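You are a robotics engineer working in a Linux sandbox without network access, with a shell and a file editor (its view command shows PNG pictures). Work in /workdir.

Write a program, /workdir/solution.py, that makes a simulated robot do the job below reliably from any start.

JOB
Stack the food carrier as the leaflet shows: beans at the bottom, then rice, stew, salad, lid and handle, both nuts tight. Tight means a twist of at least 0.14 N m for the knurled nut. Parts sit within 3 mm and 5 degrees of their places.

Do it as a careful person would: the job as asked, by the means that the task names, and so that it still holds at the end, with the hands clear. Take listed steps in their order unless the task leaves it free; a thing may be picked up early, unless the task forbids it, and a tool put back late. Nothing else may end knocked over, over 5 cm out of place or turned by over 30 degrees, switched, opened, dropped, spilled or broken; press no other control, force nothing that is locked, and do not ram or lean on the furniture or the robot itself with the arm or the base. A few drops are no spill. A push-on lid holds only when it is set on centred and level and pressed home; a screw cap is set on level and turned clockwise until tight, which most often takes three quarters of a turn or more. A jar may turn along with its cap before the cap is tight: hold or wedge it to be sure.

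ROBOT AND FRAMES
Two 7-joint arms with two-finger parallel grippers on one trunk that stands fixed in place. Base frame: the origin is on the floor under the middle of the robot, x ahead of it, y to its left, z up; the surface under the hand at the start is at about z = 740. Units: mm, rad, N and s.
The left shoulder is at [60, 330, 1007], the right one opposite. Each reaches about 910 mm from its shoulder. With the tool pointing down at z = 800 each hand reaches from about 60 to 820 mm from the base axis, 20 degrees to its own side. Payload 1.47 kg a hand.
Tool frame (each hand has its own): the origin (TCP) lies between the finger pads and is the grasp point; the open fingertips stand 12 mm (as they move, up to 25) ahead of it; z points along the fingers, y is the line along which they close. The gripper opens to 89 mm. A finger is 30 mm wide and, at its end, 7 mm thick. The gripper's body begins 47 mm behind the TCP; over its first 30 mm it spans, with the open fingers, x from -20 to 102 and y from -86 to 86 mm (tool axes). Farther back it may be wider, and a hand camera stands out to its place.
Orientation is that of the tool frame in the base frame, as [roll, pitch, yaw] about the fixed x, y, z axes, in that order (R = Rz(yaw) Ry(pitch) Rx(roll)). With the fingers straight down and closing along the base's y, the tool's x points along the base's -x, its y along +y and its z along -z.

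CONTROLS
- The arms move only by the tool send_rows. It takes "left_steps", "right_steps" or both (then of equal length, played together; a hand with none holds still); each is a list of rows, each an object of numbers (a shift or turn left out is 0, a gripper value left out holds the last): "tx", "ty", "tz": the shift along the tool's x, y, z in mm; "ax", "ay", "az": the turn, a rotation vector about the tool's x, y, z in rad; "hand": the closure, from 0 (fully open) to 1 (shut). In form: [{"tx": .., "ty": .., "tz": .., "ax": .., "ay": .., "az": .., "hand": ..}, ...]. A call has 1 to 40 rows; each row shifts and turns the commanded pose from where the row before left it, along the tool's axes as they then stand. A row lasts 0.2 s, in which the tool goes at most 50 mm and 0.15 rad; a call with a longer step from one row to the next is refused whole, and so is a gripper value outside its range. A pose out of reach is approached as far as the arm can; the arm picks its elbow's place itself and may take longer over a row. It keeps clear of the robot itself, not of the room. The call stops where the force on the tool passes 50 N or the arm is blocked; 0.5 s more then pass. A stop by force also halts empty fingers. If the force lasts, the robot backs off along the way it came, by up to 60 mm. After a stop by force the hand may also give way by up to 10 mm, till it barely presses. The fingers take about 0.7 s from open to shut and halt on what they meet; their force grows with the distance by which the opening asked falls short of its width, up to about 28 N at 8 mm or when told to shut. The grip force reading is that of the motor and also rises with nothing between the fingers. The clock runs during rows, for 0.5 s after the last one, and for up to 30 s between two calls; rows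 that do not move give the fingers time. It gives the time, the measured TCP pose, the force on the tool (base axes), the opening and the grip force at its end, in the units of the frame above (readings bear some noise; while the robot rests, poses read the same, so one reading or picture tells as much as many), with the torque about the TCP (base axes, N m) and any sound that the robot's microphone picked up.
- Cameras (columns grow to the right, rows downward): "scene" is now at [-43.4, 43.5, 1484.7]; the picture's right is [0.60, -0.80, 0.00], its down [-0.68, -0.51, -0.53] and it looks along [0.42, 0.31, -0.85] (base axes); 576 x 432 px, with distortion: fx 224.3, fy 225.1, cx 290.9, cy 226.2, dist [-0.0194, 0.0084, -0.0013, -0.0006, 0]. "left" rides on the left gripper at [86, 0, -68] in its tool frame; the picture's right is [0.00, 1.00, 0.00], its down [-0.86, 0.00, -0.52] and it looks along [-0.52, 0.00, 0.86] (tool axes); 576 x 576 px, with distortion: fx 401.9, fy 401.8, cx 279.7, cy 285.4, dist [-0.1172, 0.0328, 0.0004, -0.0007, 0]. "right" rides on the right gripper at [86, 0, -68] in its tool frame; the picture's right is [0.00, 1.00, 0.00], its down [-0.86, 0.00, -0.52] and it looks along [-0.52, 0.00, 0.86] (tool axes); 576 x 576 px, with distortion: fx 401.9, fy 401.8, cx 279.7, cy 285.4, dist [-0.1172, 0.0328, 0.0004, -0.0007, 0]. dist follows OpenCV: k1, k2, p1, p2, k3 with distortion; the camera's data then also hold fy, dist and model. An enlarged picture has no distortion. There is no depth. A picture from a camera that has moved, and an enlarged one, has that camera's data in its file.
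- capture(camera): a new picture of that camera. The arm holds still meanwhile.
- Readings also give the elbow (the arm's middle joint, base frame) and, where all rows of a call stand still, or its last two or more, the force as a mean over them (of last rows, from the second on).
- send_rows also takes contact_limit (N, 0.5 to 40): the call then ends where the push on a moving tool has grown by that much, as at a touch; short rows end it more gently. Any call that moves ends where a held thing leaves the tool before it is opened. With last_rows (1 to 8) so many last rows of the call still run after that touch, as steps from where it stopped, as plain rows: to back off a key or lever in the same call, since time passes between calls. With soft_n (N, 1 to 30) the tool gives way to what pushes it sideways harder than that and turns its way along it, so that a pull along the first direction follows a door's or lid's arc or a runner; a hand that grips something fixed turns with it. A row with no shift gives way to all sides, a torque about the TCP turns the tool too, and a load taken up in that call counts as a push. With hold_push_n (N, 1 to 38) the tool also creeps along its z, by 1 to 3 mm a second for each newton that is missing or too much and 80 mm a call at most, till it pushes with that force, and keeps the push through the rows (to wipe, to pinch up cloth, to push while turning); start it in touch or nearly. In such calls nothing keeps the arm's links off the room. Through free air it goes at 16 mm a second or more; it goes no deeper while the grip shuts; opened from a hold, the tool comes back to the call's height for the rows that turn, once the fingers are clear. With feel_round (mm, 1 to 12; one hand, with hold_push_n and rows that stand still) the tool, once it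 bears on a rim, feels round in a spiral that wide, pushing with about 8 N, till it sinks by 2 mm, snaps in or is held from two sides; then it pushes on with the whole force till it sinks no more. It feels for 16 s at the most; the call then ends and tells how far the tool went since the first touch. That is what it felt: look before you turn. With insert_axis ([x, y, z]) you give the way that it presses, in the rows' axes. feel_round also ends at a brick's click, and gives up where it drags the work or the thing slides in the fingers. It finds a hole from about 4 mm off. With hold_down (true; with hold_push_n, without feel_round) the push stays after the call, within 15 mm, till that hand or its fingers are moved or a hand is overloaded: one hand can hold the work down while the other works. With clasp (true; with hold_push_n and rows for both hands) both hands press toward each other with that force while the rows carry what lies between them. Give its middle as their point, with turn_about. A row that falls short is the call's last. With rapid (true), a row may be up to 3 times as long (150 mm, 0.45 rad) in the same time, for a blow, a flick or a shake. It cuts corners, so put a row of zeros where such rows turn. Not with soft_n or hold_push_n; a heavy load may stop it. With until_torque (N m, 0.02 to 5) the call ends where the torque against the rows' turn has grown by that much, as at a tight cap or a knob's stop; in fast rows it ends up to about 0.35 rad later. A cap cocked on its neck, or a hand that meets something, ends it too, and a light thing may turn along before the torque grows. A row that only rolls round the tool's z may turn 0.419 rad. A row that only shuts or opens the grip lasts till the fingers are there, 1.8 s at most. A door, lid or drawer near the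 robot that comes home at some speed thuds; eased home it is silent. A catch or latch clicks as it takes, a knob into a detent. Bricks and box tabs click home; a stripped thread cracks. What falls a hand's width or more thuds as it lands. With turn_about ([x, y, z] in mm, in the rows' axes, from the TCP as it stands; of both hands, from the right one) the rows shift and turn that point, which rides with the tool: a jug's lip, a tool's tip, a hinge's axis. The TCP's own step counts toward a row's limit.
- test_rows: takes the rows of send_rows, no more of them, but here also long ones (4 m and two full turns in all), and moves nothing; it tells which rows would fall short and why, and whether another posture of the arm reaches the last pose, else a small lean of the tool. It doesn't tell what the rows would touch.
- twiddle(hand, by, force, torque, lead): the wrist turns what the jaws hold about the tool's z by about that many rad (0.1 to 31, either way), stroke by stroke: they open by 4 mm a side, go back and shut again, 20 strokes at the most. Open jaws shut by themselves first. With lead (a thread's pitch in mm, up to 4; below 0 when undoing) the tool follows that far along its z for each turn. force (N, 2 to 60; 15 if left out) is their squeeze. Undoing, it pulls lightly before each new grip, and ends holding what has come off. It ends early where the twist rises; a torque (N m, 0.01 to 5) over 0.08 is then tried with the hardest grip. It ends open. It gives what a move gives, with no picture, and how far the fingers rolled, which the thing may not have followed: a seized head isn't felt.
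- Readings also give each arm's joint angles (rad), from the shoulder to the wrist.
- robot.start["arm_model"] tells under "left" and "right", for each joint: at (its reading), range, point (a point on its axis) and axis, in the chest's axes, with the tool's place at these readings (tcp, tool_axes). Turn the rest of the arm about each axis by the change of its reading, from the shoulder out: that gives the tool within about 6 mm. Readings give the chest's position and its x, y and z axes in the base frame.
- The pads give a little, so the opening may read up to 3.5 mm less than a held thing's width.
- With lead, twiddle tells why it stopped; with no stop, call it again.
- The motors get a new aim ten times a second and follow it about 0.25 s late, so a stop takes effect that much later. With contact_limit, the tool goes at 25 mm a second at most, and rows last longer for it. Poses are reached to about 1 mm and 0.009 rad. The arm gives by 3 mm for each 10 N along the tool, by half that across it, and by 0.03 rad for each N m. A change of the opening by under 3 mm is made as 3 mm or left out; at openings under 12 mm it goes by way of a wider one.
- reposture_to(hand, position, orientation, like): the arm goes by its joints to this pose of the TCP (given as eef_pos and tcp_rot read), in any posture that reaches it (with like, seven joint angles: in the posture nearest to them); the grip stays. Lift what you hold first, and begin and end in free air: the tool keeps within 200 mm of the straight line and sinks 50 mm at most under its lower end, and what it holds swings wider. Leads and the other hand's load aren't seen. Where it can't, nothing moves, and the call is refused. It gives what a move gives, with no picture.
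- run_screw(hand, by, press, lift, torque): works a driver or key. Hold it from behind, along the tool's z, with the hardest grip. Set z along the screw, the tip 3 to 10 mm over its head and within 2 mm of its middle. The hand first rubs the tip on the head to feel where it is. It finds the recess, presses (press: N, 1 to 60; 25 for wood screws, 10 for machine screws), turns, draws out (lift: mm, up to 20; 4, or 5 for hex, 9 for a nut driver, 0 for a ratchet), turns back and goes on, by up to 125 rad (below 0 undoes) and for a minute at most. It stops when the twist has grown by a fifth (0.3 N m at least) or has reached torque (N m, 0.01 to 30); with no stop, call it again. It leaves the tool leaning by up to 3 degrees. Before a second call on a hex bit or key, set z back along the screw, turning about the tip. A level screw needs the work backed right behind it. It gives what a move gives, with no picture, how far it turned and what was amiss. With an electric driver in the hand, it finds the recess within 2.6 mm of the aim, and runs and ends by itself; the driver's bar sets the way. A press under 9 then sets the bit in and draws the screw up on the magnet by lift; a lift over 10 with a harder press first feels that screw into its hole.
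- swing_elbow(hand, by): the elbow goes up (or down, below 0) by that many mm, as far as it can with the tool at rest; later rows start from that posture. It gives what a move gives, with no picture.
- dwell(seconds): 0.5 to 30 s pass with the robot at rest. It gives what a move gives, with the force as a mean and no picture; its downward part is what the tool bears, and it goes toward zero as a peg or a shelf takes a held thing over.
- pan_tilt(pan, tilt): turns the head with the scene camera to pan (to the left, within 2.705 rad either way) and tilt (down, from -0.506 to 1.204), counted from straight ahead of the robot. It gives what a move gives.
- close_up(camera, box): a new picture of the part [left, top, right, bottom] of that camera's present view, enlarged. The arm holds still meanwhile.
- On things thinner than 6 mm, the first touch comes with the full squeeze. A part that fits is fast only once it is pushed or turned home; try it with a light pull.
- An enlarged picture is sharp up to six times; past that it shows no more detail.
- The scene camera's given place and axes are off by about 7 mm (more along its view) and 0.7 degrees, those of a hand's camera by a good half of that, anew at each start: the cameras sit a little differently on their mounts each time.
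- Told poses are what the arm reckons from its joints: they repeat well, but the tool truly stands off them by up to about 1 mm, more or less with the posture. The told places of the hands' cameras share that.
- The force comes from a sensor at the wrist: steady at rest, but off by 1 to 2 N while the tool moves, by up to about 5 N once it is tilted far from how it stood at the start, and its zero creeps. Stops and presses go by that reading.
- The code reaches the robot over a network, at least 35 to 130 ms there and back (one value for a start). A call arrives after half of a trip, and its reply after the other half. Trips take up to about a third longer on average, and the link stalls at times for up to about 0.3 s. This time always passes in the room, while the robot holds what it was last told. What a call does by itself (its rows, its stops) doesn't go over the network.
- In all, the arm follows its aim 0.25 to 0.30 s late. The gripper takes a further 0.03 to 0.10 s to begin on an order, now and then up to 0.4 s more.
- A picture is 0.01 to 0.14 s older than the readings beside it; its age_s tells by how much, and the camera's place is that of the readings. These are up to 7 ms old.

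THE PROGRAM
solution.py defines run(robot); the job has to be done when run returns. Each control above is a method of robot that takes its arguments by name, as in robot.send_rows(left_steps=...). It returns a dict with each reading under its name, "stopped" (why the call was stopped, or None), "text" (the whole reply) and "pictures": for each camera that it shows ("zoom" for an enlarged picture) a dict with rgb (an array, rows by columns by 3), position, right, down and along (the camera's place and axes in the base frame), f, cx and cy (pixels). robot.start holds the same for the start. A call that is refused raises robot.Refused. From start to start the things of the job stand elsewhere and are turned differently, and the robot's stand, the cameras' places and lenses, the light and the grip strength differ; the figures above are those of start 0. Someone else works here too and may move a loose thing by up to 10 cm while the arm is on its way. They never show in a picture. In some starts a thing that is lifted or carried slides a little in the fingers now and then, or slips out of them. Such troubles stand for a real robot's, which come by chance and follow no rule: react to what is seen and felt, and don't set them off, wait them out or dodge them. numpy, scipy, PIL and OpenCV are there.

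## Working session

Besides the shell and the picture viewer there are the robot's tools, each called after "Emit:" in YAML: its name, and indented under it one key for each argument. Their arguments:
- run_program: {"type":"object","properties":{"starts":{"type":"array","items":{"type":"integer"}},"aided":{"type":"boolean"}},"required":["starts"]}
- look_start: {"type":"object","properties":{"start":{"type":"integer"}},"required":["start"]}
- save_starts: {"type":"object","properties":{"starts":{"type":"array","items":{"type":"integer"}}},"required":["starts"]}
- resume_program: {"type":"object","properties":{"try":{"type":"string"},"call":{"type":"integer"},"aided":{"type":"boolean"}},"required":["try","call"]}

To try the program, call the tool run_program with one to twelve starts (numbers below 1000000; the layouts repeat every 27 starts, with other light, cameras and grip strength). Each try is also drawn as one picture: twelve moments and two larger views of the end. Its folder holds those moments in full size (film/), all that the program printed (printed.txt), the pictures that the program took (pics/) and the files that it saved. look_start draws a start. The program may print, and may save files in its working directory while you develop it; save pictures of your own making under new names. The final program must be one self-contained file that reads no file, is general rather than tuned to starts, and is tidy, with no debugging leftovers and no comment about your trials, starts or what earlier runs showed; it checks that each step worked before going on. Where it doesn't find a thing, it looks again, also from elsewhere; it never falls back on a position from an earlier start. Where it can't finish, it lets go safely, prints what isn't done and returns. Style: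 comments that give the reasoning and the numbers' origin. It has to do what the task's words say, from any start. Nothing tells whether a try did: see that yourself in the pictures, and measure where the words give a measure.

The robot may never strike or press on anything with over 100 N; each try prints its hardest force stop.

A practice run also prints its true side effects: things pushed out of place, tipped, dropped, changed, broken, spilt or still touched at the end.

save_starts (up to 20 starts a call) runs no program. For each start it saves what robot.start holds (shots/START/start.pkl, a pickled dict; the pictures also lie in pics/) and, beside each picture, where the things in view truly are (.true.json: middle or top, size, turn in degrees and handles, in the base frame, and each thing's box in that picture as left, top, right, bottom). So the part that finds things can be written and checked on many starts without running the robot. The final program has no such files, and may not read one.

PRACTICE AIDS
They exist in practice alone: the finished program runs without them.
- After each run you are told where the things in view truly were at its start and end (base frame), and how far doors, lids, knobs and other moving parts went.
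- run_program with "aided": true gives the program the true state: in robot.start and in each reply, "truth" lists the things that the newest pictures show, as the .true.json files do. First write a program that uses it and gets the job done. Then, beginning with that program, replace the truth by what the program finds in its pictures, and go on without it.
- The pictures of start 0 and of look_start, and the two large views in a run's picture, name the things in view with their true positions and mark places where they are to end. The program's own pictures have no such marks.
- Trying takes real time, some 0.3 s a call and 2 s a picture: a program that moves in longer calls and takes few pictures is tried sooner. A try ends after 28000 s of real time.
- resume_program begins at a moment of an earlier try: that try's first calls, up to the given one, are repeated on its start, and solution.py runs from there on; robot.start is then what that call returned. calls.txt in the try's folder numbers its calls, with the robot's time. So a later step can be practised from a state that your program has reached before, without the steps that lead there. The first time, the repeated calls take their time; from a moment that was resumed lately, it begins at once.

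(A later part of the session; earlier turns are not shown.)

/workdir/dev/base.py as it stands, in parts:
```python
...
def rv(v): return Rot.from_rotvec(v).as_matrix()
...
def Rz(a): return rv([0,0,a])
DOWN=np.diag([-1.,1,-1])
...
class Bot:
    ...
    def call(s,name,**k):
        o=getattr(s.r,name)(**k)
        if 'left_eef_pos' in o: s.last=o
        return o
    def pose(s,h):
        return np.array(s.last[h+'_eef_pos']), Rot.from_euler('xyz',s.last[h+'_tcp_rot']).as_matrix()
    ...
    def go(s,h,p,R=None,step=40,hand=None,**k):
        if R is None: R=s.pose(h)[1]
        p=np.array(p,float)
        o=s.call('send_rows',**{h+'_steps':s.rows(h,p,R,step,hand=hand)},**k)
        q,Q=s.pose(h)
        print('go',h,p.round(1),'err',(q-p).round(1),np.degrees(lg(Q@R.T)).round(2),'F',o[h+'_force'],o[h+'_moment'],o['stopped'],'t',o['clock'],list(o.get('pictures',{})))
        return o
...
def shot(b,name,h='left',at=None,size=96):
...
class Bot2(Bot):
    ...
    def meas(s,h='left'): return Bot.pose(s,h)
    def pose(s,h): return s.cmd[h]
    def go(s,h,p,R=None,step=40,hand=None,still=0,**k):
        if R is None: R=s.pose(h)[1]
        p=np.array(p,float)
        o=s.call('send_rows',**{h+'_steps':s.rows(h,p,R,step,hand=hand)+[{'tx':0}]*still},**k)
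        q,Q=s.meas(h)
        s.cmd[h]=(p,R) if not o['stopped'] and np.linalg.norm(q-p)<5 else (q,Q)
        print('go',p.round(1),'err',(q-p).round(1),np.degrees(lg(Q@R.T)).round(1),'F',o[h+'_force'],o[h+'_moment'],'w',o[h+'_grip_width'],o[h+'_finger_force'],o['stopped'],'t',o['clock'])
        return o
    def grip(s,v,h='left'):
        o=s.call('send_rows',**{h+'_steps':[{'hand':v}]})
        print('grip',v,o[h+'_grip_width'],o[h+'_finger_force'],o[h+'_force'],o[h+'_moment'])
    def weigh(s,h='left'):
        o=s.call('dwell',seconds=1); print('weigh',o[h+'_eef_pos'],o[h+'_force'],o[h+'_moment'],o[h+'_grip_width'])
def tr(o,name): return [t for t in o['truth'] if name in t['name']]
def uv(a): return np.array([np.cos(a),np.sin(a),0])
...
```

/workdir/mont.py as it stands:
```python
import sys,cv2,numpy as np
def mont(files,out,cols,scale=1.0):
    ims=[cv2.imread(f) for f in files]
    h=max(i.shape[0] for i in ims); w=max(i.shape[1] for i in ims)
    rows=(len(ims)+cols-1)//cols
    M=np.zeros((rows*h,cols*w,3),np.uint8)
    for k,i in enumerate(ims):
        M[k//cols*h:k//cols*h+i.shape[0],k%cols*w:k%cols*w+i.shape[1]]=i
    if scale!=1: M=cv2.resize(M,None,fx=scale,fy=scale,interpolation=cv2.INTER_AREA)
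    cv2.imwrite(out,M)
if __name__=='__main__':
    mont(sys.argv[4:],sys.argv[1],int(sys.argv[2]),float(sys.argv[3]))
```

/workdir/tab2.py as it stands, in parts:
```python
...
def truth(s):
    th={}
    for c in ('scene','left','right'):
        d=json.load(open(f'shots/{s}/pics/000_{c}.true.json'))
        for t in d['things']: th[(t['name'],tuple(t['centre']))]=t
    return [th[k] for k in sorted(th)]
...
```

Emit:
run_program:
  starts: [1]
  aided: true

```text
start 1: the program crashed; ended at 189 s after 150 calls; force stops 0; side effects: none; picture: runs/007_start1/film.png
truly, at the start (base frame, mm): carrier frame middle [589.0, 483.0, 843.0], turned -84.0 degrees; black bean pan middle [451.0, 183.0, 763.0], turned -79.0 degrees; white rice pan middle [614.0, 708.0, 763.0], turned -92.0 degrees; red stew pan middle [430.0, 711.0, 763.0], turned 123.0 degrees; green salad pan middle [634.0, 28.0, 763.0], turned 85.0 degrees; carrier lid middle [618.0, 933.0, 751.0], turned 154.0 degrees; carrying handle middle [459.0, 466.0, 764.0], turned -108.0 degrees; knurled nut middle [562.0, 344.0, 748.0], turned 22.0 degrees; knurled nut middle [630.0, 208.0, 748.0], turned 104.0 degrees
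truly, at the end (base frame, mm): carrier frame middle [588.0, 482.0, 843.0], turned -85.0 degrees; black bean pan middle [589.0, 483.0, 768.0], turned -85.0 degrees; white rice pan middle [587.0, 482.0, 808.0], turned -85.0 degrees; red stew pan middle [589.0, 482.0, 848.0], turned 95.0 degrees; green salad pan middle [590.0, 482.0, 888.0], turned 95.0 degrees; carrier lid middle [517.0, 835.0, 751.0], turned 145.0 degrees; carrying handle middle [459.0, 466.0, 764.0], turned -108.0 degrees; knurled nut middle [562.0, 344.0, 748.0], turned 22.0 degrees; knurled nut middle [630.0, 208.0, 748.0], turned 104.0 degrees; food carrier leaflet middle [807.0, 488.0, 873.0], turned -88.0 degrees; washing-up liquid middle [1000.0, 470.0, 1012.0], turned 90.0 degrees
58.0 0.0 None t 172.2
go [571.8 883.1 873.8] err [ 0.7 -0.2 -3.2] [-0.6  0.6 -0.4] F [-0.1, -0.1, -0.4] [0.02, -0.04, 0.0] w 58.0 0.1 None t 174.6
shot lid0 [ 85.84   1.18 -63.7 ] [-0.22 -0.77  0.38]
shot lid0z [ 86.04   1.32 -64.04] [-0.22 -0.72  0.38]
go [600.2 913.8 819.6] err [ 0.9 -1.1 -2.9] [-0.6  0.6 -0.4] F [0.1, 0.0, -0.5] [0.01, -0.01, 0.0] w 58.0 0.0 None t 176.2
shot lid1 [ 85.34   1.71 -64.01] [-0.22 -0.77  0.43]
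go [618. 933. 777.] err [-0.7 -1.7 -0.7] [-0.5  0.6 -0.5] F [0.2, 0.0, 0.9] [-0.01, 0.01, -0.01] w 58.0 0.0 stopped in row 2 (left hand): the force on the tool changed by as much as was asked; the commanded pose now lies on the row's line, as far along as the tool got t 179.2
shot lid2 [ 86.42   0.07 -67.72] [-0.02 -0.01 -0.  ]
grip 1 41.5 27.7 [-0.9, -0.7, 3.8] [-0.1, 0.04, -0.03]
go [604.4 918.3 807. ] err [-1.1 -2.  -5.5] [-0.2  0.2  0.1] F [-0.5, -0.3, -2.2] [0.06, -0.12, -0.02] w 41.5 27.9 None t 182.0
weigh [604.3, 917.7, 806.2] [0.0, 0.1, -0.6] [-0.03, -0.01, -0.01] 41.5
shot lid3 [ 89.93   0.06 -71.34] [-0.05  0.43  0.06]
   T carrier lid [606.0, 919.0, 779.0] 154.0 0 [767.0, 791.0]
go [ 516.1  822.9 1003. ] err [-0.2  0.3  4.5] [ 0.6 -0.3 -0. ] F [0.1, -0.1, 0.3] [-0.01, 0.0, 0.0] w 0.0 22.7 stopped in row 6 (left hand): the held thing left the tool; the commanded pose is now the measured one t 185.9
go [ 589.   483.  1005.5] err [ 0.4 -0.7 -0.2] [-0.1  0.1  0.1] F [0.6, -0.1, 0.2] [-0.01, 0.03, -0.01] w 0.0 22.9 None t 188.4
   T carrier lid [517.0, 835.0, 751.0] 145.0 0 [740.0, 763.0]
shot lid4 [ 86.47  -0.17 -67.33] [-0.05 -0.04 -0.17]
Traceback (most recent call last):
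  File "solution.py", line 122, in run
    b.go('left',G-[0,0,80],step=5,contact_limit=5); b.weigh(); shot(b,'lid5'); b.grip(.35); get(b,'lid'); b.go('left',G)
    ~~~~^^^^^^^^^^^^^^^^^^^^^^^^^^^^^^^^^^^^^^^^^^
  File "solution.py", line 63, in go
    o=s.call('send_rows',**{h+'_steps':s.rows(h,p,R,step,hand=hand)+[{'tx':0}]*still},**k)
  File "solution.py", line 12, in call
    o=getattr(s.r,name)(**k)
Refused: the rows must be a list of 1 to 40 entries
```

```bash
cd /workdir/runs/007_start1; grep -v '^shot' printed.txt | sed 's/stopped in row \([0-9]*\).*got/STOP\1/; s/None t.*//' | sed -n '4,50p' | cut -c1-170; echo ...; grep -v '^shot' printed.txt | grep -B1 -A3 STOP | tail -5;  grep '   T' printed.txt | tail -18; python3 ../../mont.py ../../pics/m.png 3 0.8 salad5_left.png salad7_left.png lid0z_zoom.png lid1_left.png lid3_left.png lid4_left.png
```

```text
go [400. 590. 775.] err [0.4 0.6 0.2] [-0.  0. -0.] F [0.2, 0.0, -0.3] [0.0, 0.03, 0.0] w 88.8 0.1 
go [400. 590. 740.] err [ 0.5  0.6 12.3] [-0.  0. -0.] F [0.0, -0.2, 0.1] [0.02, 0.0, 0.0] w 88.8 0.0 STOP25 t 14.3
weigh [400.5, 590.6, 752.4] [0.1, -0.2, 0.1] [0.02, 0.02, 0.0] 88.8
go [400. 590. 775.] err [-0.1  0.5 -0.5] [0. 0. 0.] F [0.2, -0.1, 0.3] [0.02, 0.02, 0.0] w 61.9 0.1 
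go [400. 590. 740.] err [ 0.   0.2 20.8] [0. 0. 0.] F [0.1, 0.2, 0.2] [-0.02, 0.01, 0.0] w 61.9 0.0 STOP17 t 21.3
weigh [400.0, 590.2, 760.8] [0.1, 0.1, 0.1] [-0.02, 0.02, 0.0] 61.9
go [400. 590. 775.] err [0.1 0.4 0.1] [0. 0. 0.] F [0.2, 0.0, -0.2] [-0.01, 0.04, -0.01] w 43.9 0.1 
go [400. 590. 740.] err [-0.5  0.  24. ] [0. 0. 0.] F [0.2, 0.1, 0.4] [-0.02, 0.01, 0.0] w 43.9 0.0 STOP13 t 27.6
weigh [399.6, 590.1, 764.0] [0.0, 0.0, 0.4] [0.0, 0.01, 0.0] 43.9
go [400. 590. 775.] err [ 0.4  0.5 -0.6] [0. 0. 0.] F [0.2, 0.4, 0.0] [-0.07, 0.03, 0.01] w 26.8 0.0 
go [400. 590. 740.] err [ 0.4  0.2 25.1] [0. 0. 0.] F [0.3, -0.1, 0.3] [0.01, 0.03, 0.0] w 26.8 0.0 STOP12 t 33.6
weigh [400.4, 590.2, 765.1] [0.3, -0.1, 0.1] [0.01, 0.04, 0.0] 26.8
go [400. 590. 775.] err [-0.6 -0.4 -0.4] [0. 0. 0.] F [0.1, -0.1, 0.0] [0.0, 0.01, 0.0] w 0.0 22.8 
go [400. 590. 740.] err [-0.2  0.2 24.6] [0. 0. 0.] F [0.3, 0.1, 0.1] [-0.02, 0.04, 0.0] w 0.0 22.1 STOP13 t 39.8
weigh [399.8, 590.2, 764.6] [0.3, -0.1, 0.1] [0.0, 0.05, 0.01] 0.0
go [ 400.  600. 1050.] err [-0.8 -0.8 -0.2] [-0.  -0.   0.1] F [-0.3, 0.0, -0.4] [-0.02, -0.04, 0.01] w 0.0 22.3 
go [ 395.4  189.8 1030. ] err [-0.3 -1.2  0. ] [0.1 0.  0. ] F [0.1, 0.0, -0.1] [0.0, 0.0, 0.0] w 26.8 0.0 
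go [395.4 189.8 832. ] err [-0.2 -0.5  0.2] [-0.   0.2  0. ] F [-0.1, -0.1, 0.1] [0.0, -0.01, 0.0] w 26.8 0.1 
go [395.4 189.8 792. ] err [-0.  -0.4  1.2] [-0.  -0.   0.1] F [-0.5, 0.0, 1.4] [-0.01, 0.01, 0.01] w 26.8 0.0 STOP1 t 51.3
grip 1 4.3 26.8 [0.2, 0.2, 0.7] [-0.07, 0.07, -0.03]
go [395.4 189.8 822. ] err [-0.1  0.1  0. ] [-0.   0.3 -0. ] F [0.3, 0.1, -3.2] [-0.01, 0.23, 0.0] w 4.3 26.8 
weigh [395.3, 189.9, 821.9] [0.0, 0.2, -3.8] [-0.02, 0.2, 0.0] 4.3
go [ 395.4  189.8 1030. ] err [-0.2 -0.1 -0.9] [ 0.1 -0.  -0.1] F [0.0, 0.1, -3.4] [0.01, 0.19, 0.0] w 4.3 26.4 
go [ 534.2  494.6 1030. ] err [0.3 0.1 0.1] [-0.1 -0.1  0.1] F [0.2, -0.2, -3.4] [0.05, 0.21, -0.01] w 4.3 26.4 
go [534.2 494.6 959.5] err [ 0.3 -0.1  0.1] [-0.1 -0.1  0.2] F [0.5, 0.3, -3.5] [0.01, 0.18, 0.05] w 4.3 26.7 
   T black bean pan [589.0, 483.0, 926.0] -86.0 1 [901.0, 952.0]
   T carrier frame [589.0, 483.0, 843.0] -84.0 0 [740.0, 946.0]
go [534.  493.3 957.5] err [-0.2 -0.3 -0.7] [ 0.1 -0.1 -0.2] F [0.1, 0.1, -3.3] [0.01, 0.21, -0.01] w 4.3 26.4 
go [534.  493.3 936.5] err [-0.6 -0.  -0.2] [ 0.1 -0.2 -0.2] F [0.0, 0.1, -3.4] [0.02, 0.2, 0.0] w 4.3 26.5 
weigh [533.5, 493.3, 936.6] [0.1, 0.0, -3.6] [0.02, 0.21, 0.0] 4.3
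   T black bean pan [588.0, 483.0, 903.0] -85.0 1 [878.0, 928.0]
go [534.  493.3 785. ] err [ 0.4  0.3 15.6] [ 0.1 -0.4 -0.2] F [0.4, -0.1, -2.2] [0.06, 0.1, -0.02] w 4.3 26.1 STOP30 t 72.8
weigh [534.4, 493.6, 800.6] [0.4, -0.2, -2.5] [0.06, 0.1, -0.02] 4.3
   T black bean pan [589.0, 484.0, 768.0] -85.0 0 [745.0, 791.0]
grip 0.8 18.0 0.1 [0.1, 0.0, 0.0] [-0.01, 0.02, 0.0]
   T black bean pan [589.0, 484.0, 768.0] -85.0 0 [745.0, 791.0]
   T carrier frame [589.0, 483.0, 843.0] -85.0 0 [740.0, 945.0]
go [ 534.   493.3 1030. ] err [ 0.9  0.1 -0.8] [-0.2  0.5  0.5] F [0.5, 0.1, -0.7] [-0.01, 0.07, 0.0] w 18.0 0.0 
go [ 561.4  727.2 1030. ] err [ 1.8 -0.7 -0.1] [-0.1  0.3  0.4] F [0.3, 0.0, -0.1] [-0.01, 0.04, 0.0] w 26.8 0.1 
go [561.4 727.2 832. ] err [-0.8  0.2  0.1] [-0.1  0.3  0.4] F [0.1, -0.1, 0.0] [0.0, 0.01, -0.01] w 26.8 0.1 
go [561.4 727.2 792. ] err [-0.4  0.4  1.2] [-0.1  0.1  0.4] F [1.0, -0.2, 2.2] [0.0, -0.07, -0.02] w 27.1 0.7 
grip 1 4.8 26.0 [-0.1, -0.3, 2.7] [0.0, -0.04, -0.09]
go [561.4 727.2 822. ] err [-1.1 -0.2 -0.6] [-0.   0.4  0.4] F [0.1, 0.0, -3.6] [0.02, 0.17, 0.0] w 4.8 27.0 
weigh [560.5, 727.2, 821.8] [0.2, 0.1, -3.0] [0.03, 0.18, 0.0] 4.8
go [ 561.4  727.2 1030. ] err [ 0.2  0.2 -1.7] [-0.   0.4  0.4] F [0.4, 0.2, -2.9] [0.01, 0.22, 0.0] w 4.0 26.5 
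go [ 534.2  494.6 1030. ] err [ 1.1  0.2 -0.8] [0.1 0.6 0.1] F [0.0, 0.1, -3.0] [0.0, 0.15, -0.01] w 4.0 26.0 
go [534.2 494.6 959.5] err [2.3 1.  1.7] [0.3 0.  0.1] F [2.3, -0.3, 1.3] [0.22, -0.07, 0.06] w 4.0 26.8 
...
   T white rice pan [588.0, 482.0, 903.0] -85.0 4 [874.0, 932.0]
   T white rice pan [587.0, 482.0, 808.0] -85.0 0 [785.0, 831.0]
   T white rice pan [587.0, 482.0, 808.0] -86.0 0 [785.0, 831.0]
   T carrier frame [588.0, 483.0, 843.0] -85.0 0 [740.0, 945.0]
   T red stew pan [588.0, 483.0, 927.0] 97.0 1 [902.0, 951.0]
   T carrier frame [588.0, 482.0, 843.0] -85.0 0 [740.0, 945.0]
   T red stew pan [588.0, 482.0, 904.0] 95.0 1 [880.0, 929.0]
   T red stew pan [589.0, 482.0, 848.0] 95.0 0 [825.0, 871.0]
   T red stew pan [589.0, 482.0, 848.0] 95.0 0 [825.0, 871.0]
   T carrier frame [588.0, 482.0, 843.0] -85.0 0 [740.0, 945.0]
   T green salad pan [588.0, 483.0, 928.0] 97.0 1 [904.0, 953.0]
   T carrier frame [588.0, 482.0, 843.0] -85.0 0 [740.0, 945.0]
   T green salad pan [588.0, 483.0, 905.0] 96.0 1 [881.0, 930.0]
   T green salad pan [588.0, 483.0, 888.0] 96.0 0 [865.0, 911.0]
   T green salad pan [590.0, 482.0, 888.0] 95.0 0 [865.0, 911.0]
   T carrier frame [588.0, 482.0, 843.0] -85.0 0 [740.0, 945.0]
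   T carrier lid [606.0, 919.0, 779.0] 154.0 0 [767.0, 791.0]
   T carrier lid [517.0, 835.0, 751.0] 145.0 0 [740.0, 763.0]
```

View /workdir/pics/m.png

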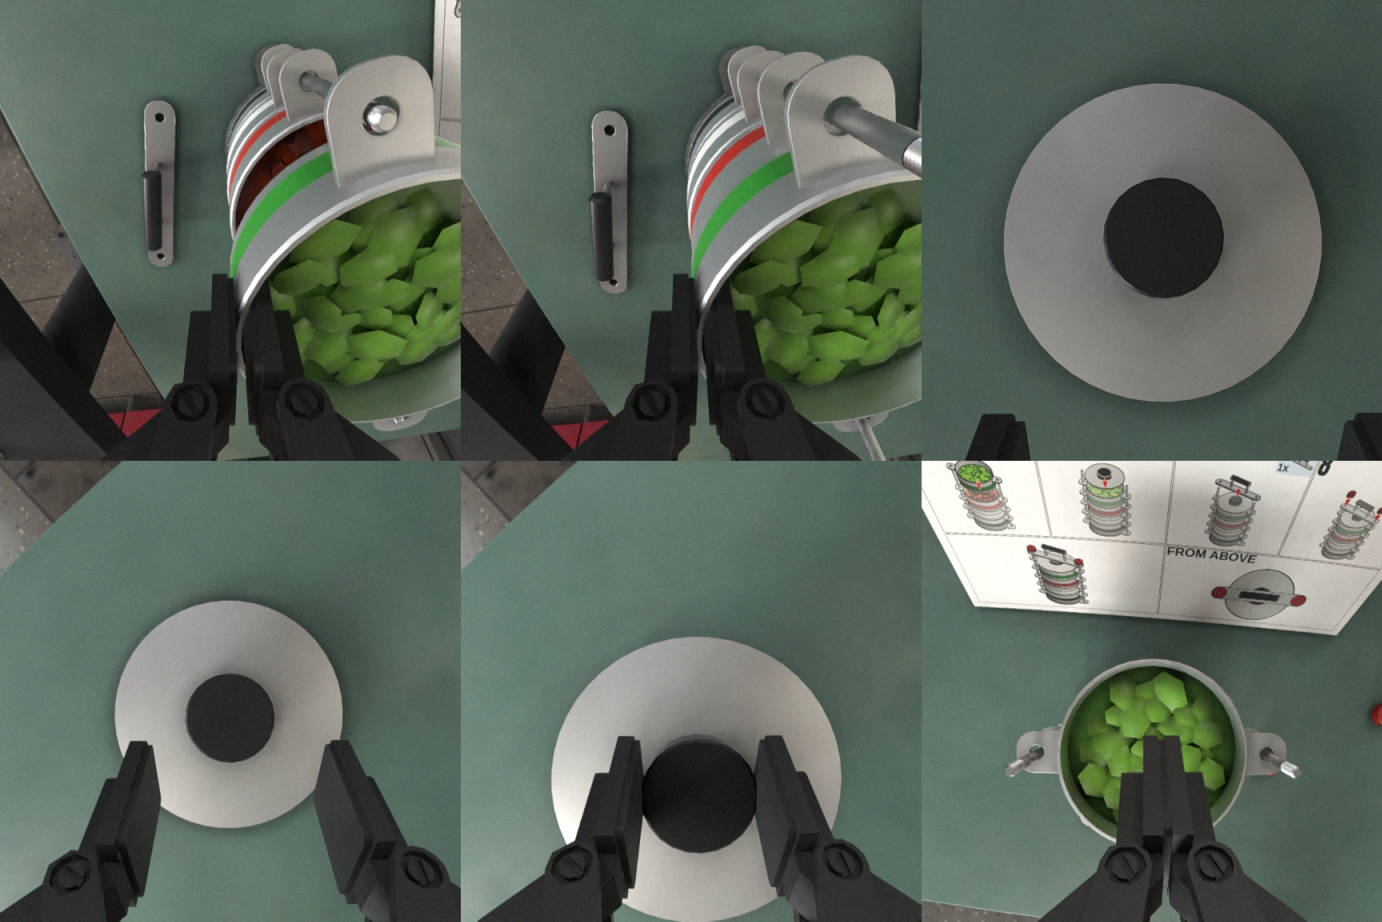

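```bash
cd /workdir; tail -24 runs/007_start1/calls.txt | tr '\n' ';'; cat > dev/e5.py <<'E'
def get(b,name):
    o=b.r.capture(camera='left'); t=tr(o,name)
    for x in t: print('   T',x['name'],x['centre'],x['yaw'],x['tilt'],x['foot_top_z'])
    return t
def run(robot):
    if 'left_eef_pos' not in robot.start: robot.start.update(robot.dwell(seconds=.5))
    b=Bot2(robot); np.set_printoptions(suppress=True,precision=2); d=np.radians
    F=np.array([588,482,945.5]); fy=d(95)
    L=np.array([618,933,763.]); az=np.arctan2(603,558)
    b.go('left',[450,650,1030],Rz(az-np.pi)@DOWN,hand=.4)
    R=Rz(az-np.pi)@DOWN@rv([0,.65,0])
    b.go('left',L-R@[0,0,60]+[0,0,16],R,still=3); print(b.last['left_joint angles'])
    b.go('left',L+[0,0,16.5]-3*uv(az),R,step=10,contact_limit=3,still=2); print(b.last['left_joint angles']); shot(b,'lid2'); b.grip(1)
    b.go('left',L+[0,0,44]-20*uv(az),step=10); b.weigh(); shot(b,'lid3'); get(b,'lid')
    b.go('left',L+[0,0,240]-150*uv(az),step=15); get(b,'lid')
    R=Rz(d(6)-np.pi)@DOWN@rv([0,.65,0])
    b.go('left',F+[0,0,60],R,step=20); t=get(b,'lid')[0]; shot(b,'lid4')
    G=F+[0,0,60]+np.array([590,482,0])-[*t['centre'][:2],0]
    b.go('left',G)
    b.go('left',G-[0,0,80],step=5,contact_limit=5); b.weigh(); shot(b,'lid5'); b.grip(.35); get(b,'lid'); b.go('left',G)
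    H=np.array([459,466,788.]); R=Rz(d(72-180))@DOWN
    b.go('left',H+[0,0,240],R,hand=.6)
    b.go('left',H+[0,0,60]); shot(b,'han0')
    b.go('left',H+[0,0,2],contact_limit=4); shot(b,'han1'); b.grip(1); b.go('left',H+[0,0,40]); b.weigh(); shot(b,'han2')
    b.go('left',H+[0,0,240],step=20); R=Rz(d(95-180))@DOWN
    b.go('left',F+[0,0,80],R,step=20); shot(b,'han3'); G=F+[0,0,55]
    b.go('left',G); t=get(b,'handle')[0]; f=get(b,'frame')[0]; shot(b,'han4')
    G=G+np.array([*f['centre'][:2],0])-[*t['centre'][:2],0]; b.go('left',G)
    b.go('left',G-[0,0,30],step=2,contact_limit=6); b.weigh(); shot(b,'han5'); get(b,'handle'); b.grip(.6); get(b,'handle'); b.go('left',G+[0,0,50]); shot(b,'han6')
    for k,(N,sg) in enumerate((([562,344,756.],-1),([630,208,756.],1))):
        N=np.array(N); R=Rz(d(-180))@DOWN
        b.go('left',N+[0,0,290],R,hand=.55)
        b.go('left',N+[0,0,50]); shot(b,f'nut{k}0'); b.go('left',N+[0,0,12],contact_limit=3); b.grip(1); b.go('left',N+[0,0,290],step=20); shot(b,f'nut{k}1')
        T=F+sg*73*uv(fy); R=Rz(fy+(0 if sg>0 else np.pi)-2*np.pi)@DOWN if 0 else Rz(d(-175))@DOWN
        b.go('left',T+[0,0,100],R); b.go('left',T+[0,0,45],R); shot(b,f'nut{k}2')
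        t=max(get(b,'nut'),key=lambda x:x['centre'][2]); f=get(b,'frame')[0]
        T=np.array([*f['centre'][:2],945.5])+sg*73*uv(d(f['yaw']+180))
        G=b.pose('left')[0]+[*(T[:2]-t['centre'][:2]),-12]
        b.go('left',G); shot(b,f'nut{k}3')
        b.go('left',G-[0,0,15],step=1,contact_limit=4); b.weigh(); get(b,'nut'); shot(b,f'nut{k}4')
        for j in range(3):
            o=b.call('twiddle',hand='left',by=20,force=20,torque=.2,lead=1.0); print(o['text'][:500].split('clock')[0],{k:v for k,v in o.items() if not k.startswith(('right','chest','text','truth','head'))}); get(b,'nut')
            if o['stopped']: break
        b.cmd['left']=b.meas(); shot(b,f'nut{k}5')
        b.go('left',T+[0,0,100])
E
cat dev/base.py dev/e5.py > solution.py
```

```text
126 167.7 s capture;127 167.8 s capture;128 168.9 s send_rows;129 169.0 s capture;130 169.1 s capture;131 170.5 s send_rows;132 172.2 s send_rows;133 174.6 s send_rows;134 174.7 s capture;135 174.8 s capture;136 174.9 s close_up;137 176.2 s send_rows;138 176.3 s capture;139 179.2 s send_rows;140 179.3 s capture;141 181.2 s send_rows;142 182.0 s send_rows;143 183.6 s dwell;144 183.7 s capture;145 183.8 s capture;146 185.9 s send_rows;147 188.4 s send_rows;148 188.6 s capture;149 188.7 s capture;
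```

Emit:
resume_program:
  try: "runs/007_start1"
  call: 131
  aided: true

```text
start 1: the program ran to its end; ended at 599 s after 98 calls; force stops 0; side effects: none; picture: runs/008_start1/film.png
truly, at the start (base frame, mm): carrier frame middle [589.0, 483.0, 843.0], turned -84.0 degrees; black bean pan middle [451.0, 183.0, 763.0], turned -79.0 degrees; white rice pan middle [614.0, 708.0, 763.0], turned -92.0 degrees; red stew pan middle [430.0, 711.0, 763.0], turned 123.0 degrees; green salad pan middle [634.0, 28.0, 763.0], turned 85.0 degrees; carrier lid middle [618.0, 933.0, 751.0], turned 154.0 degrees; carrying handle middle [459.0, 466.0, 764.0], turned -108.0 degrees; knurled nut middle [562.0, 344.0, 748.0], turned 22.0 degrees; knurled nut middle [630.0, 208.0, 748.0], turned 104.0 degrees
truly, at the end (base frame, mm): carrier frame middle [590.0, 481.0, 843.0], turned -89.0 degrees; black bean pan middle [590.0, 482.0, 768.0], turned -89.0 degrees; white rice pan middle [589.0, 481.0, 808.0], turned -90.0 degrees; red stew pan middle [590.0, 481.0, 848.0], turned 91.0 degrees; green salad pan middle [591.0, 481.0, 888.0], turned 90.0 degrees; carrier lid middle [528.0, 834.0, 751.0], turned 144.0 degrees; carrying handle middle [590.0, 482.0, 935.0], turned -89.0 degrees; knurled nut middle [591.0, 409.0, 942.0], turned -173.0 degrees; knurled nut middle [589.0, 553.0, 942.0], turned -51.0 degrees; food carrier leaflet middle [807.0, 488.0, 873.0], turned -88.0 degrees; washing-up liquid middle [1000.0, 470.0, 1012.0], turned 90.0 degrees
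ut13 [ 86.06   0.01 -68.  ] [-0.11  0.    0.18]
go [588.4 554.7 963.5] err [ 0.1 -0.4  6.5] [-0.1 -0.  -0.1] F [0.0, -0.5, 0.2] [0.02, 0.04, 0.02] w 24.0 27.9 stopped in row 13 (left hand): the force on the tool changed by as much as was asked; the commanded pose now lies on the row's line, as far along as the tool got t 430.6
weigh [588.6, 554.5, 970.1] [-0.1, -0.5, 0.1] [0.01, 0.02, 0.01] 24.0
   T knurled nut [591.0, 409.0, 942.0] -172.0 0 [934.0, 950.0]
   T knurled nut [589.0, 554.0, 952.0] 110.0 0 [944.0, 960.0]
shot nut14 [ 86.72   0.16 -68.  ] [-0.03  0.03  0.1 ]
 {'stopped': None, 'clock': 494.4, 'left_eef_pos': [587.4, 553.3, 966.8], 'left_tcp_rot': [3.129, -0.005, -2.747], 'left_force': [-0.1, 0.0, -0.1], 'left_mean force': [-0.03, -0.1, -0.12], 'left_moment': [0.0, -0.03, 0.01], 'left_grip_width': 36.4, 'left_finger_force': 0.1, 'left_joint angles': [-0.709, 0.375, 0.379, 1.581, -0.157, 1.22, -3.044], 'left_elbow': [187.9, 415.0, 1262.1], 'fingers rolled': 18.675, 'strokes': 7, 'pictures': {}}
   T knurled nut [592.0, 409.0, 942.0] -172.0 0 [934.0, 950.0]
   T knurled nut [588.0, 553.0, 945.0] 133.0 0 [937.0, 953.0]
 {'stopped': None, 'clock': 554.1, 'left_eef_pos': [587.7, 553.9, 964.6], 'left_tcp_rot': [3.14, -0.003, -2.398], 'left_force': [-0.1, -0.1, 0.0], 'left_mean force': [0.01, -0.13, -0.03], 'left_moment': [0.02, -0.04, 0.0], 'left_grip_width': 37.6, 'left_finger_force': 0.1, 'left_joint angles': [-0.581, 0.361, 0.216, 1.588, -0.082, 1.206, -2.747], 'left_elbow': [192.8, 403.9, 1263.0], 'fingers rolled': 15.359, 'strokes': 6, 'pictures': {}}
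   T knurled nut [592.0, 409.0, 942.0] -172.0 0 [934.0, 950.0]
   T knurled nut [587.0, 553.0, 943.0] -31.0 0 [935.0, 951.0]
 {'stopped': 'the twist at the wrist rose to the torque asked for', 'clock': 597.8, 'left_eef_pos': [587.9, 553.2, 963.8], 'left_tcp_rot': [-3.14, 0.014, 0.419], 'left_force': [0.0, -0.2, 0.0], 'left_mean force': [-0.07, -0.14, 0.0], 'left_moment': [0.03, -0.03, 0.0], 'left_grip_width': 37.6, 'left_finger_force': 0.0, 'left_joint angles': [-0.264, 0.367, -0.166, 1.576, 0.061, 1.218, -0.019], 'left_elbow': [206.1, 378.0, 1261.9], 'fingers rolled': 6.336, 'strokes': 5, 'pictures': {}}
   T knurled nut [591.0, 409.0, 942.0] -173.0 0 [934.0, 950.0]
   T knurled nut [589.0, 553.0, 942.0] -51.0 0 [934.0, 950.0]
shot nut15 [ 86.28   0.2  -67.71] [0.04 0.02 0.06]
go [ 588.7  554.  1045.5] err [-0.3  0.3 -0.2] [0. 0. 0.] F [0.0, -0.2, -0.4] [0.03, -0.03, 0.01] w 37.6 0.1 None t 599.3
```

```bash
cd /workdir/runs/008_start1; grep -v '^shot' printed.txt | sed 's/stopped in row \([0-9]*\).*got/STOP\1/; s/None t.*//' | sed -n '2,72p' | grep -v 'err.*F.*w .* $' | cut -c1-420 | sed "s/'left_//g"; python3 ../../mont.py ../../pics/m.png 4 0.7 han0_left.png han2_left.png han4_left.png han5_left.png nut01_left.png nut02_left.png nut03_left.png nut05_left.png
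```

```text
[-0.838, 0.929, 0.017, 1.349, -0.044, 0.218, 0.024]
[-0.834, 1.166, 0.017, 1.051, -0.038, 0.281, 0.019]
grip 1 41.5 27.4 [0.0, 0.2, 0.1] [-0.03, -0.03, -0.02]
weigh [605.6, 918.5, 806.0] [0.3, 0.2, -0.6] [-0.04, 0.03, 0.0] 41.5
   T carrier lid [607.0, 920.0, 779.0] 154.0 0 [767.0, 790.0]
go [ 516.1  822.9 1003. ] err [ 0.5  0.2 -1.3] [ 0.1  0.3 -0.2] F [0.3, 0.0, 0.0] [-0.01, 0.01, 0.01] w 2.4 3.3 stopped in row 16 (left hand): the held thing left the tool; the commanded pose is now the measured one t 187.6
   T carrier lid [528.0, 834.0, 751.0] 144.0 0 [740.0, 763.0]
   T carrier lid [528.0, 834.0, 751.0] 144.0 0 [740.0, 763.0]
weigh [649.4, 129.7, 925.8] [0.2, -0.1, 0.1] [0.01, 0.01, 0.0] 0.0
grip 0.35 58.0 0.1 [0.2, 0.1, 0.0] [-0.02, 0.01, -0.01]
   T carrier lid [528.0, 834.0, 751.0] 144.0 0 [740.0, 763.0]
grip 1 15.6 28.0 [0.1, 0.0, 1.2] [-0.15, 0.14, -0.03]
weigh [458.6, 465.6, 827.8] [0.0, -0.1, -1.8] [0.0, -0.01, 0.0] 15.6
   T carrying handle [588.0, 482.0, 974.0] -85.0 0 [950.0, 998.0]
   T carrier frame [588.0, 482.0, 843.0] -85.0 0 [740.0, 945.0]
go [588.  482.  970.5] err [ 0.5 -0.9 11.5] [-0.2 -0.1 -0.1] F [0.4, -1.5, -2.4] [-0.06, -0.01, 0.0] w 15.6 28.0 STOP12 t 224.6
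weigh [588.4, 481.1, 982.3] [0.8, -2.7, -2.9] [-0.04, -0.04, 0.03] 15.6
   T carrying handle [588.0, 482.0, 951.0] -85.0 3 [922.0, 981.0]
grip 0.6 36.0 0.0 [0.2, 0.0, 0.1] [0.0, 0.01, -0.01]
   T carrying handle [588.0, 483.0, 935.0] -85.0 0 [911.0, 959.0]
grip 1 24.8 27.7 [0.1, -0.1, -0.1] [0.02, 0.01, 0.0]
   T knurled nut [595.0, 409.0, 971.0] 26.0 0 [963.0, 979.0]
   T knurled nut [630.0, 208.0, 748.0] 104.0 0 [740.0, 756.0]
   T carrier frame [588.0, 482.0, 843.0] -85.0 0 [740.0, 945.0]
go [593.7 409.6 963.5] err [0.1 1.  9.2] [ 0.2  0.1 -0. ] F [-1.4, 0.8, 0.0] [-0.1, -0.16, -0.02] w 24.4 28.2 STOP12 t 247.4
weigh [593.7, 410.3, 972.5] [0.2, -0.1, -0.1] [0.02, 0.04, 0.0] 24.4
   T knurled nut [595.0, 410.0, 952.0] 25.0 0 [944.0, 960.0]
   T knurled nut [630.0, 208.0, 748.0] 104.0 0 [740.0, 756.0]
 {'stopped': None, 'clock': 311.7, eef_pos': [592.4, 410.4, 969.3], tcp_rot': [3.135, 0.005, 3.042], force': [-0.1, -0.1, -0.2], mean force': [-0.02, -0.13, -0.19], moment': [0.01, -0.04, 0.01], grip_width': 37.6, finger_force': 0.1, joint angles': [-1.141, 0.485, 1.204, 1.738, -0.485, 1.248, -3.06], elbow': [168.1, 449.0, 1256.9], 'fingers rolled': 19.024, 'strok
   T knurled nut [593.0, 409.0, 945.0] 9.0 0 [937.0, 953.0]
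   T knurled nut [630.0, 208.0, 748.0] 104.0 0 [740.0, 756.0]
 {'stopped': None, 'clock': 372.4, eef_pos': [591.6, 409.8, 966.5], tcp_rot': [3.133, 0.004, 3.035], force': [0.1, -0.3, -0.1], mean force': [0.04, -0.23, -0.22], moment': [0.05, -0.01, 0.0], grip_width': 37.6, finger_force': 0.1, joint angles': [-1.14, 0.485, 1.199, 1.745, -0.485, 1.241, -3.065], elbow': [168.9, 449.0, 1257.1], 'fingers rolled': 15.708, 'strokes'
   T knurled nut [592.0, 409.0, 943.0] -170.0 0 [935.0, 951.0]
   T knurled nut [630.0, 208.0, 748.0] 104.0 0 [740.0, 756.0]
 {'stopped': 'the twist at the wrist rose to the torque asked for', 'clock': 407.9, eef_pos': [591.9, 409.5, 965.2], tcp_rot': [3.14, 0.007, -2.21], force': [0.1, 0.0, 0.1], mean force': [-0.08, -0.03, -0.05], moment': [0.01, 0.0, 0.0], grip_width': 37.6, finger_force': 0.1, joint angles': [-0.97, 0.356, 0.953, 1.758, -0.318, 1.187, -2.138], elbow': [168.9, 414.0,
   T knurled nut [591.0, 409.0, 942.0] -172.0 0 [934.0, 950.0]
   T knurled nut [630.0, 208.0, 748.0] 104.0 0 [740.0, 756.0]
grip 1 24.0 28.2 [-0.1, 0.0, 0.0] [0.02, -0.04, 0.01]
   T knurled nut [591.0, 409.0, 942.0] -172.0 0 [934.0, 950.0]
   T knurled nut [582.0, 554.0, 973.0] 110.0 0 [965.0, 981.0]
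   T carrier frame [590.0, 481.0, 843.0] -89.0 0 [740.0, 945.0]
```

View /workdir/pics/m.png

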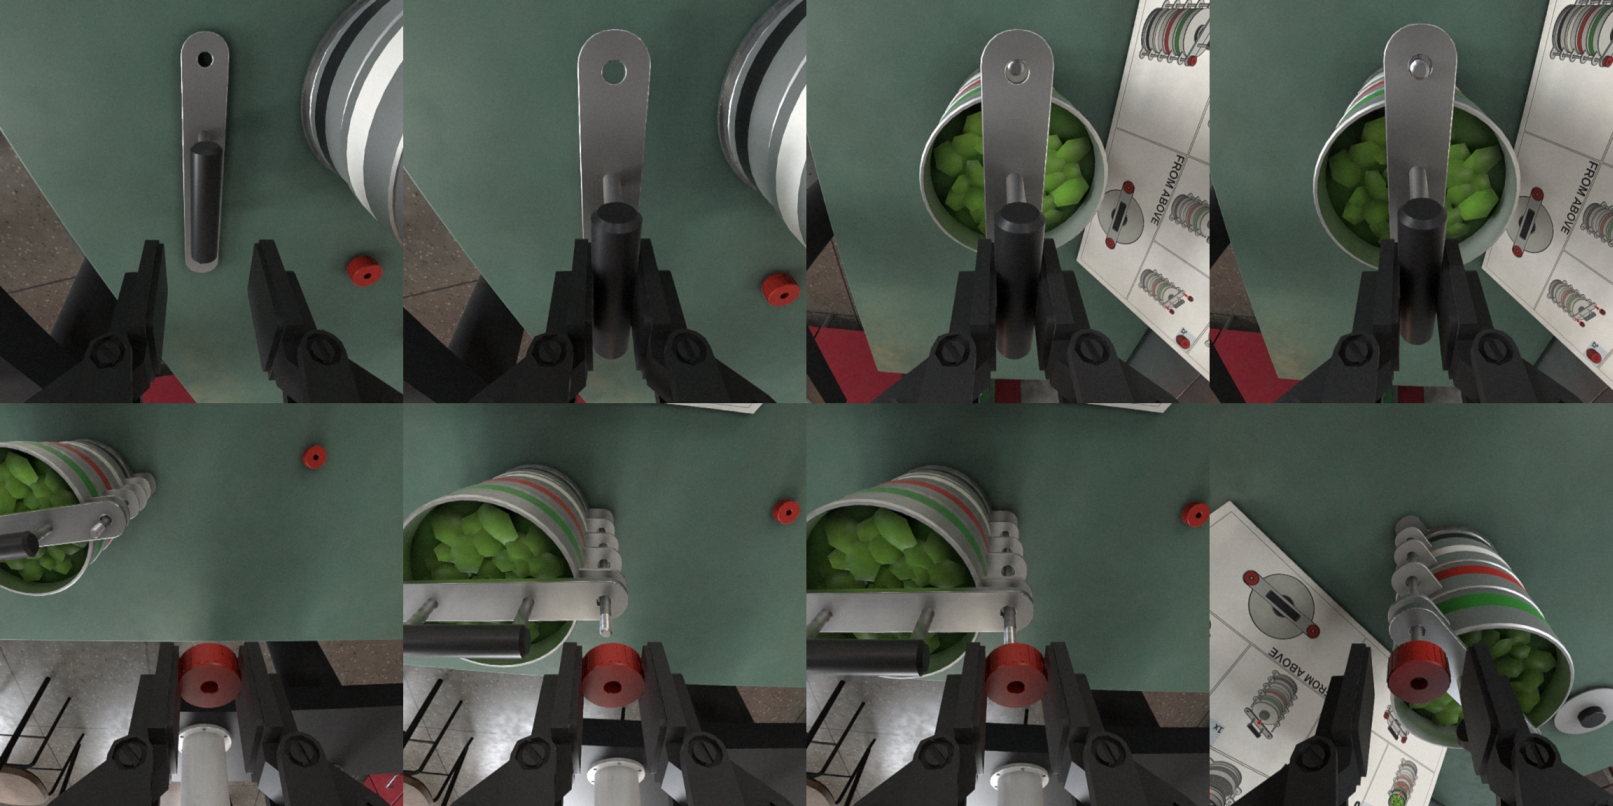

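```bash
cd /workdir
cat > dev/vis0.py <<'E'
import sys; sys.path.insert(0,'/workdir'); sys.path.insert(0,'/workdir/dev')
from base import *
np.set_printoptions(suppress=True,precision=3,linewidth=170)
class View:
    def __init__(s,pic):
        s.pic=pic; s.img=cv2.GaussianBlur(pic['rgb'].astype(np.float32),(0,0),.7)
        A=np.array([pic['right'],pic['down'],pic['along']]).T; u,_,v=np.linalg.svd(A); s.A=u@v; s.p=np.array(pic['position'])
    def cam(s,m): return s.p+s.A@m[:3], s.A@rv(m[3:6])
    def proj(s,P,m):
        p,A=s.cam(m); d=(P-p)@A; x=d[:,0]/d[:,2]*(1+m[6]); y=d[:,1]/d[:,2]*(1+m[6]); pic=s.pic
        k=pic.get('dist',[0]*5); r2=x*x+y*y; g=1+(k[0]+m[7])*r2+k[1]*r2*r2; x=x+m[8]; y=y+m[9]
        return np.stack([pic['f']*(x*g+2*k[2]*x*y+k[3]*(r2+2*x*x))+pic['cx'],pic.get('fy',pic['f'])*(y*g+k[2]*(r2+2*y*y)+2*k[3]*x*y)+pic['cy']],-1)
    def rect(s,m,c,R,w,h,res):
        X,Y=np.meshgrid(np.arange(-w,w+1e-6,res),np.arange(-h,h+1e-6,res))
        P=np.array(c)+np.stack([X.ravel(),-Y.ravel(),0*X.ravel()],1)@R.T
        u=s.proj(P,m).reshape(*X.shape,2).astype(np.float32)
        return cv2.remap(s.pic['rgb'],u[...,0],u[...,1],cv2.INTER_CUBIC)
def load(run,n):
    o=pickle.load(open(f'/workdir/runs/{run}/{n}.pkl','rb')); v=View(list(o['pictures'].values())[0]); v.o=o; v.n=n; return v
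def circ(c,r,n,a0=0,a1=2*np.pi):
    a=a0+(a1-a0)*(np.arange(n)+.5)/n; z=0*a
    return np.array(c)+r*np.stack([np.cos(a),np.sin(a),z],1), np.stack([-np.sin(a),np.cos(a),z],1)
def line(a,b,n):
    a=np.array(a,float); b=np.array(b,float); t=(np.arange(n)[:,None]+.5)/n
    return a+(b-a)*t, np.tile((b-a)/np.linalg.norm(b-a),(n,1))
def cat(L): return np.vstack([l[0] for l in L]),np.vstack([l[1] for l in L])
def meas(v,m,P,T,reach):
    u=v.proj(P,m); t=v.proj(P+.3*T,m)-u; t/=np.linalg.norm(t,axis=1)[:,None]; n=np.stack([t[:,1],-t[:,0]],1)
    o=np.arange(-reach-1,reach+1.01,.5); pr=0
    for k in(-1,0,1):
        q=(u[:,None]+n[:,None]*o[None,:,None]+k*t[:,None]).astype(np.float32); pr=pr+cv2.remap(v.img,q[...,0],q[...,1],cv2.INTER_LINEAR)/3
    g=np.linalg.norm(pr[:,2:]-pr[:,:-2],axis=2); o=o[1:-1]
    pk=(g[:,1:-1]>=g[:,:-2])&(g[:,1:-1]>g[:,2:])
    i=np.argmax(pk*np.minimum(g[:,1:-1],25)*np.exp(-(o[1:-1]/reach)**2),1)+1; r=np.arange(len(u))
    a,b,c=g[r,i-1],g[r,i],g[r,i+1]; d=o[i]+.25*(a-c)/np.minimum(a-2*b+c,-1e-6)
    H,W=v.img.shape[:2]; ok=pk[r,i-1]&(b>4)&(u[:,0]>4)&(u[:,1]>4)&(u[:,0]<W-4)&(u[:,1]<H-4)
    return u+n*d[:,None],n,ok
def bundle(x,free,items,reaches=(8,6,4,3,2,2),prior={}):
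    # items: (view, fn(x,campos)->P,T)
    M=lambda x:np.array([x.get('m%d'%i,0.) for i in range(10)])
    for reach in reaches:
        obs=[meas(v,M(x),*f(x,v.p),reach*max(1,v.pic['f']/1000)) for v,f in items]
        def res(x): return np.concatenate([(((v.proj(f(x,v.p)[0],M(x))-q)*n).sum(1))[ok]/max(1,v.pic['f']/1000) for (v,f),(q,n,ok) in zip(items,obs)])
        for it in range(3):
            r=res(x); J=np.array([(res({**x,k:x.get(k,0)+1e-4})-r)/1e-4 for k in free]).T
            w=1/(1+(r/(reach/5))**2); H=J.T@(J*w[:,None]); g=J.T@(w*r)
            for i,k in enumerate(free):
                H[i,i]+=1e-6
                if k in prior: H[i,i]+=1/prior[k][1]**2; g[i]+=(x.get(k,0)-prior[k][0])/prior[k][1]**2
            for k,d in zip(free,np.linalg.solve(H,-g)): x[k]=x.get(k,0)+d
    sd=np.sqrt(np.diag(np.linalg.inv(H)))*.3
    print(' '.join(f'{k}={x[k]:.4g}' if abs(x[k])<10 else f'{k}={x[k]:.2f}' for k in free)); print('sd',sd,'med',np.median(abs(r)),len(r))
    return x,M(x)
def draw(items,x,m,out,cols=3,sc=1):
    ims={}
    for v,f in items:
        im=ims.setdefault(id(v),cv2.resize(v.pic['rgb'][...,::-1],None,fx=sc,fy=sc,interpolation=cv2.INTER_CUBIC))
        for u in v.proj(f(x,v.p)[0],m):
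            if abs(u).max()<2000: cv2.circle(im,tuple(np.round(((u+.5)*sc-.5)*16).astype(int).tolist()),12,(0,255,255),-1,cv2.LINE_AA,4)
    ims=list(ims.values()); S=576*sc; G=np.zeros(((len(ims)+cols-1)//cols*S,cols*S,3),np.uint8)
    for k,i in enumerate(ims): G[k//cols*S:k//cols*S+i.shape[0],k%cols*S:k%cols*S+i.shape[1]]=i
    cv2.imwrite(out,G)
def placed(x,pre,PT,z=740):
    R=Rz(x[pre+'a']); return PT[0]@R.T+[x[pre+'x'],x[pre+'y'],x.get(pre+'z',z)],PT[1]@R.T
E
cat > dev/b1.py <<'E'
from vis0 import *
def pan(pre):
    def f(x,c): return placed(x,pre,cat([circ([0,0,46],x['Ri'],90),circ([0,0,x['zo']],x['Ro'],40,.3,2.84),circ([0,0,x['zo']],x['Ro'],40,3.44,5.98)]+[circ([s*x['hx'],0,x['ez']],x['hr'],20) for s in(1,-1)]))
    return f
V=[load('005_start1',f'pan{i}') for i in (0,1,2,3,4,6)]+[load('004_start1',n) for n in('stew','stew2')]
x=dict(sx=430,sy=711,sa=np.radians(123),Ri=56,Ro=58,zo=46,hx=73,ez=43.5,hr=4.75)
items=[(v,pan('s')) for v in V]
ms=['m%d'%i for i in range(6)]
x,m=bundle(x,['sx','sy','sa']+ms,items,(14,10,8,6,4,3))
x,m=bundle(x,['sx','sy','sa','Ri','Ro','zo','hx','ez','hr']+ms,items,(3,3,2,2))
draw(items[:6],x,m,'/workdir/pics/m.png')
pickle.dump(x,open('x1.pkl','wb'))
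x,m=bundle(dict(x),['sx','sy','sa','Ri','Ro','zo','hx','ez','hr','m6','m7']+ms,items,(3,3,2,2))
E
cd dev; python3 b1.py
```

```text
sx=429.31 sy=710.51 sa=2.155 m0=-5.958 m1=0.3744 m2=4.377 m3=0.007444 m4=0.005825 m5=0.003144
sd [0.015 0.015 0.001 0.076 0.051 0.021 0.    0.    0.   ] med 0.5656771565733983 1464
sx=429.16 sy=710.84 sa=2.147 Ri=55.22 Ro=57.76 zo=45.17 hx=71.95 ez=38.79 hr=4.459 m0=-5.582 m1=-0.624 m2=6.972 m3=0.002171 m4=0.005548 m5=0.0008198
sd [0.014 0.013 0.    0.01  0.012 0.03  0.021 0.038 0.012 0.059 0.048 0.033 0.    0.    0.   ] med 0.2815682460121255 1568
sx=429.17 sy=710.88 sa=2.146 Ri=55.14 Ro=57.71 zo=44.95 hx=71.79 ez=38.67 hr=4.434 m6=0.0189 m7=0.007257 m0=-5.652 m1=-0.9949 m2=3.398 m3=0.0002826 m4=0.005883 m5=0.001161
sd [0.014 0.013 0.    0.011 0.012 0.028 0.023 0.04  0.012 0.001 0.001 0.063 0.054 0.211 0.    0.    0.   ] med 0.2808904661049427 1568
```

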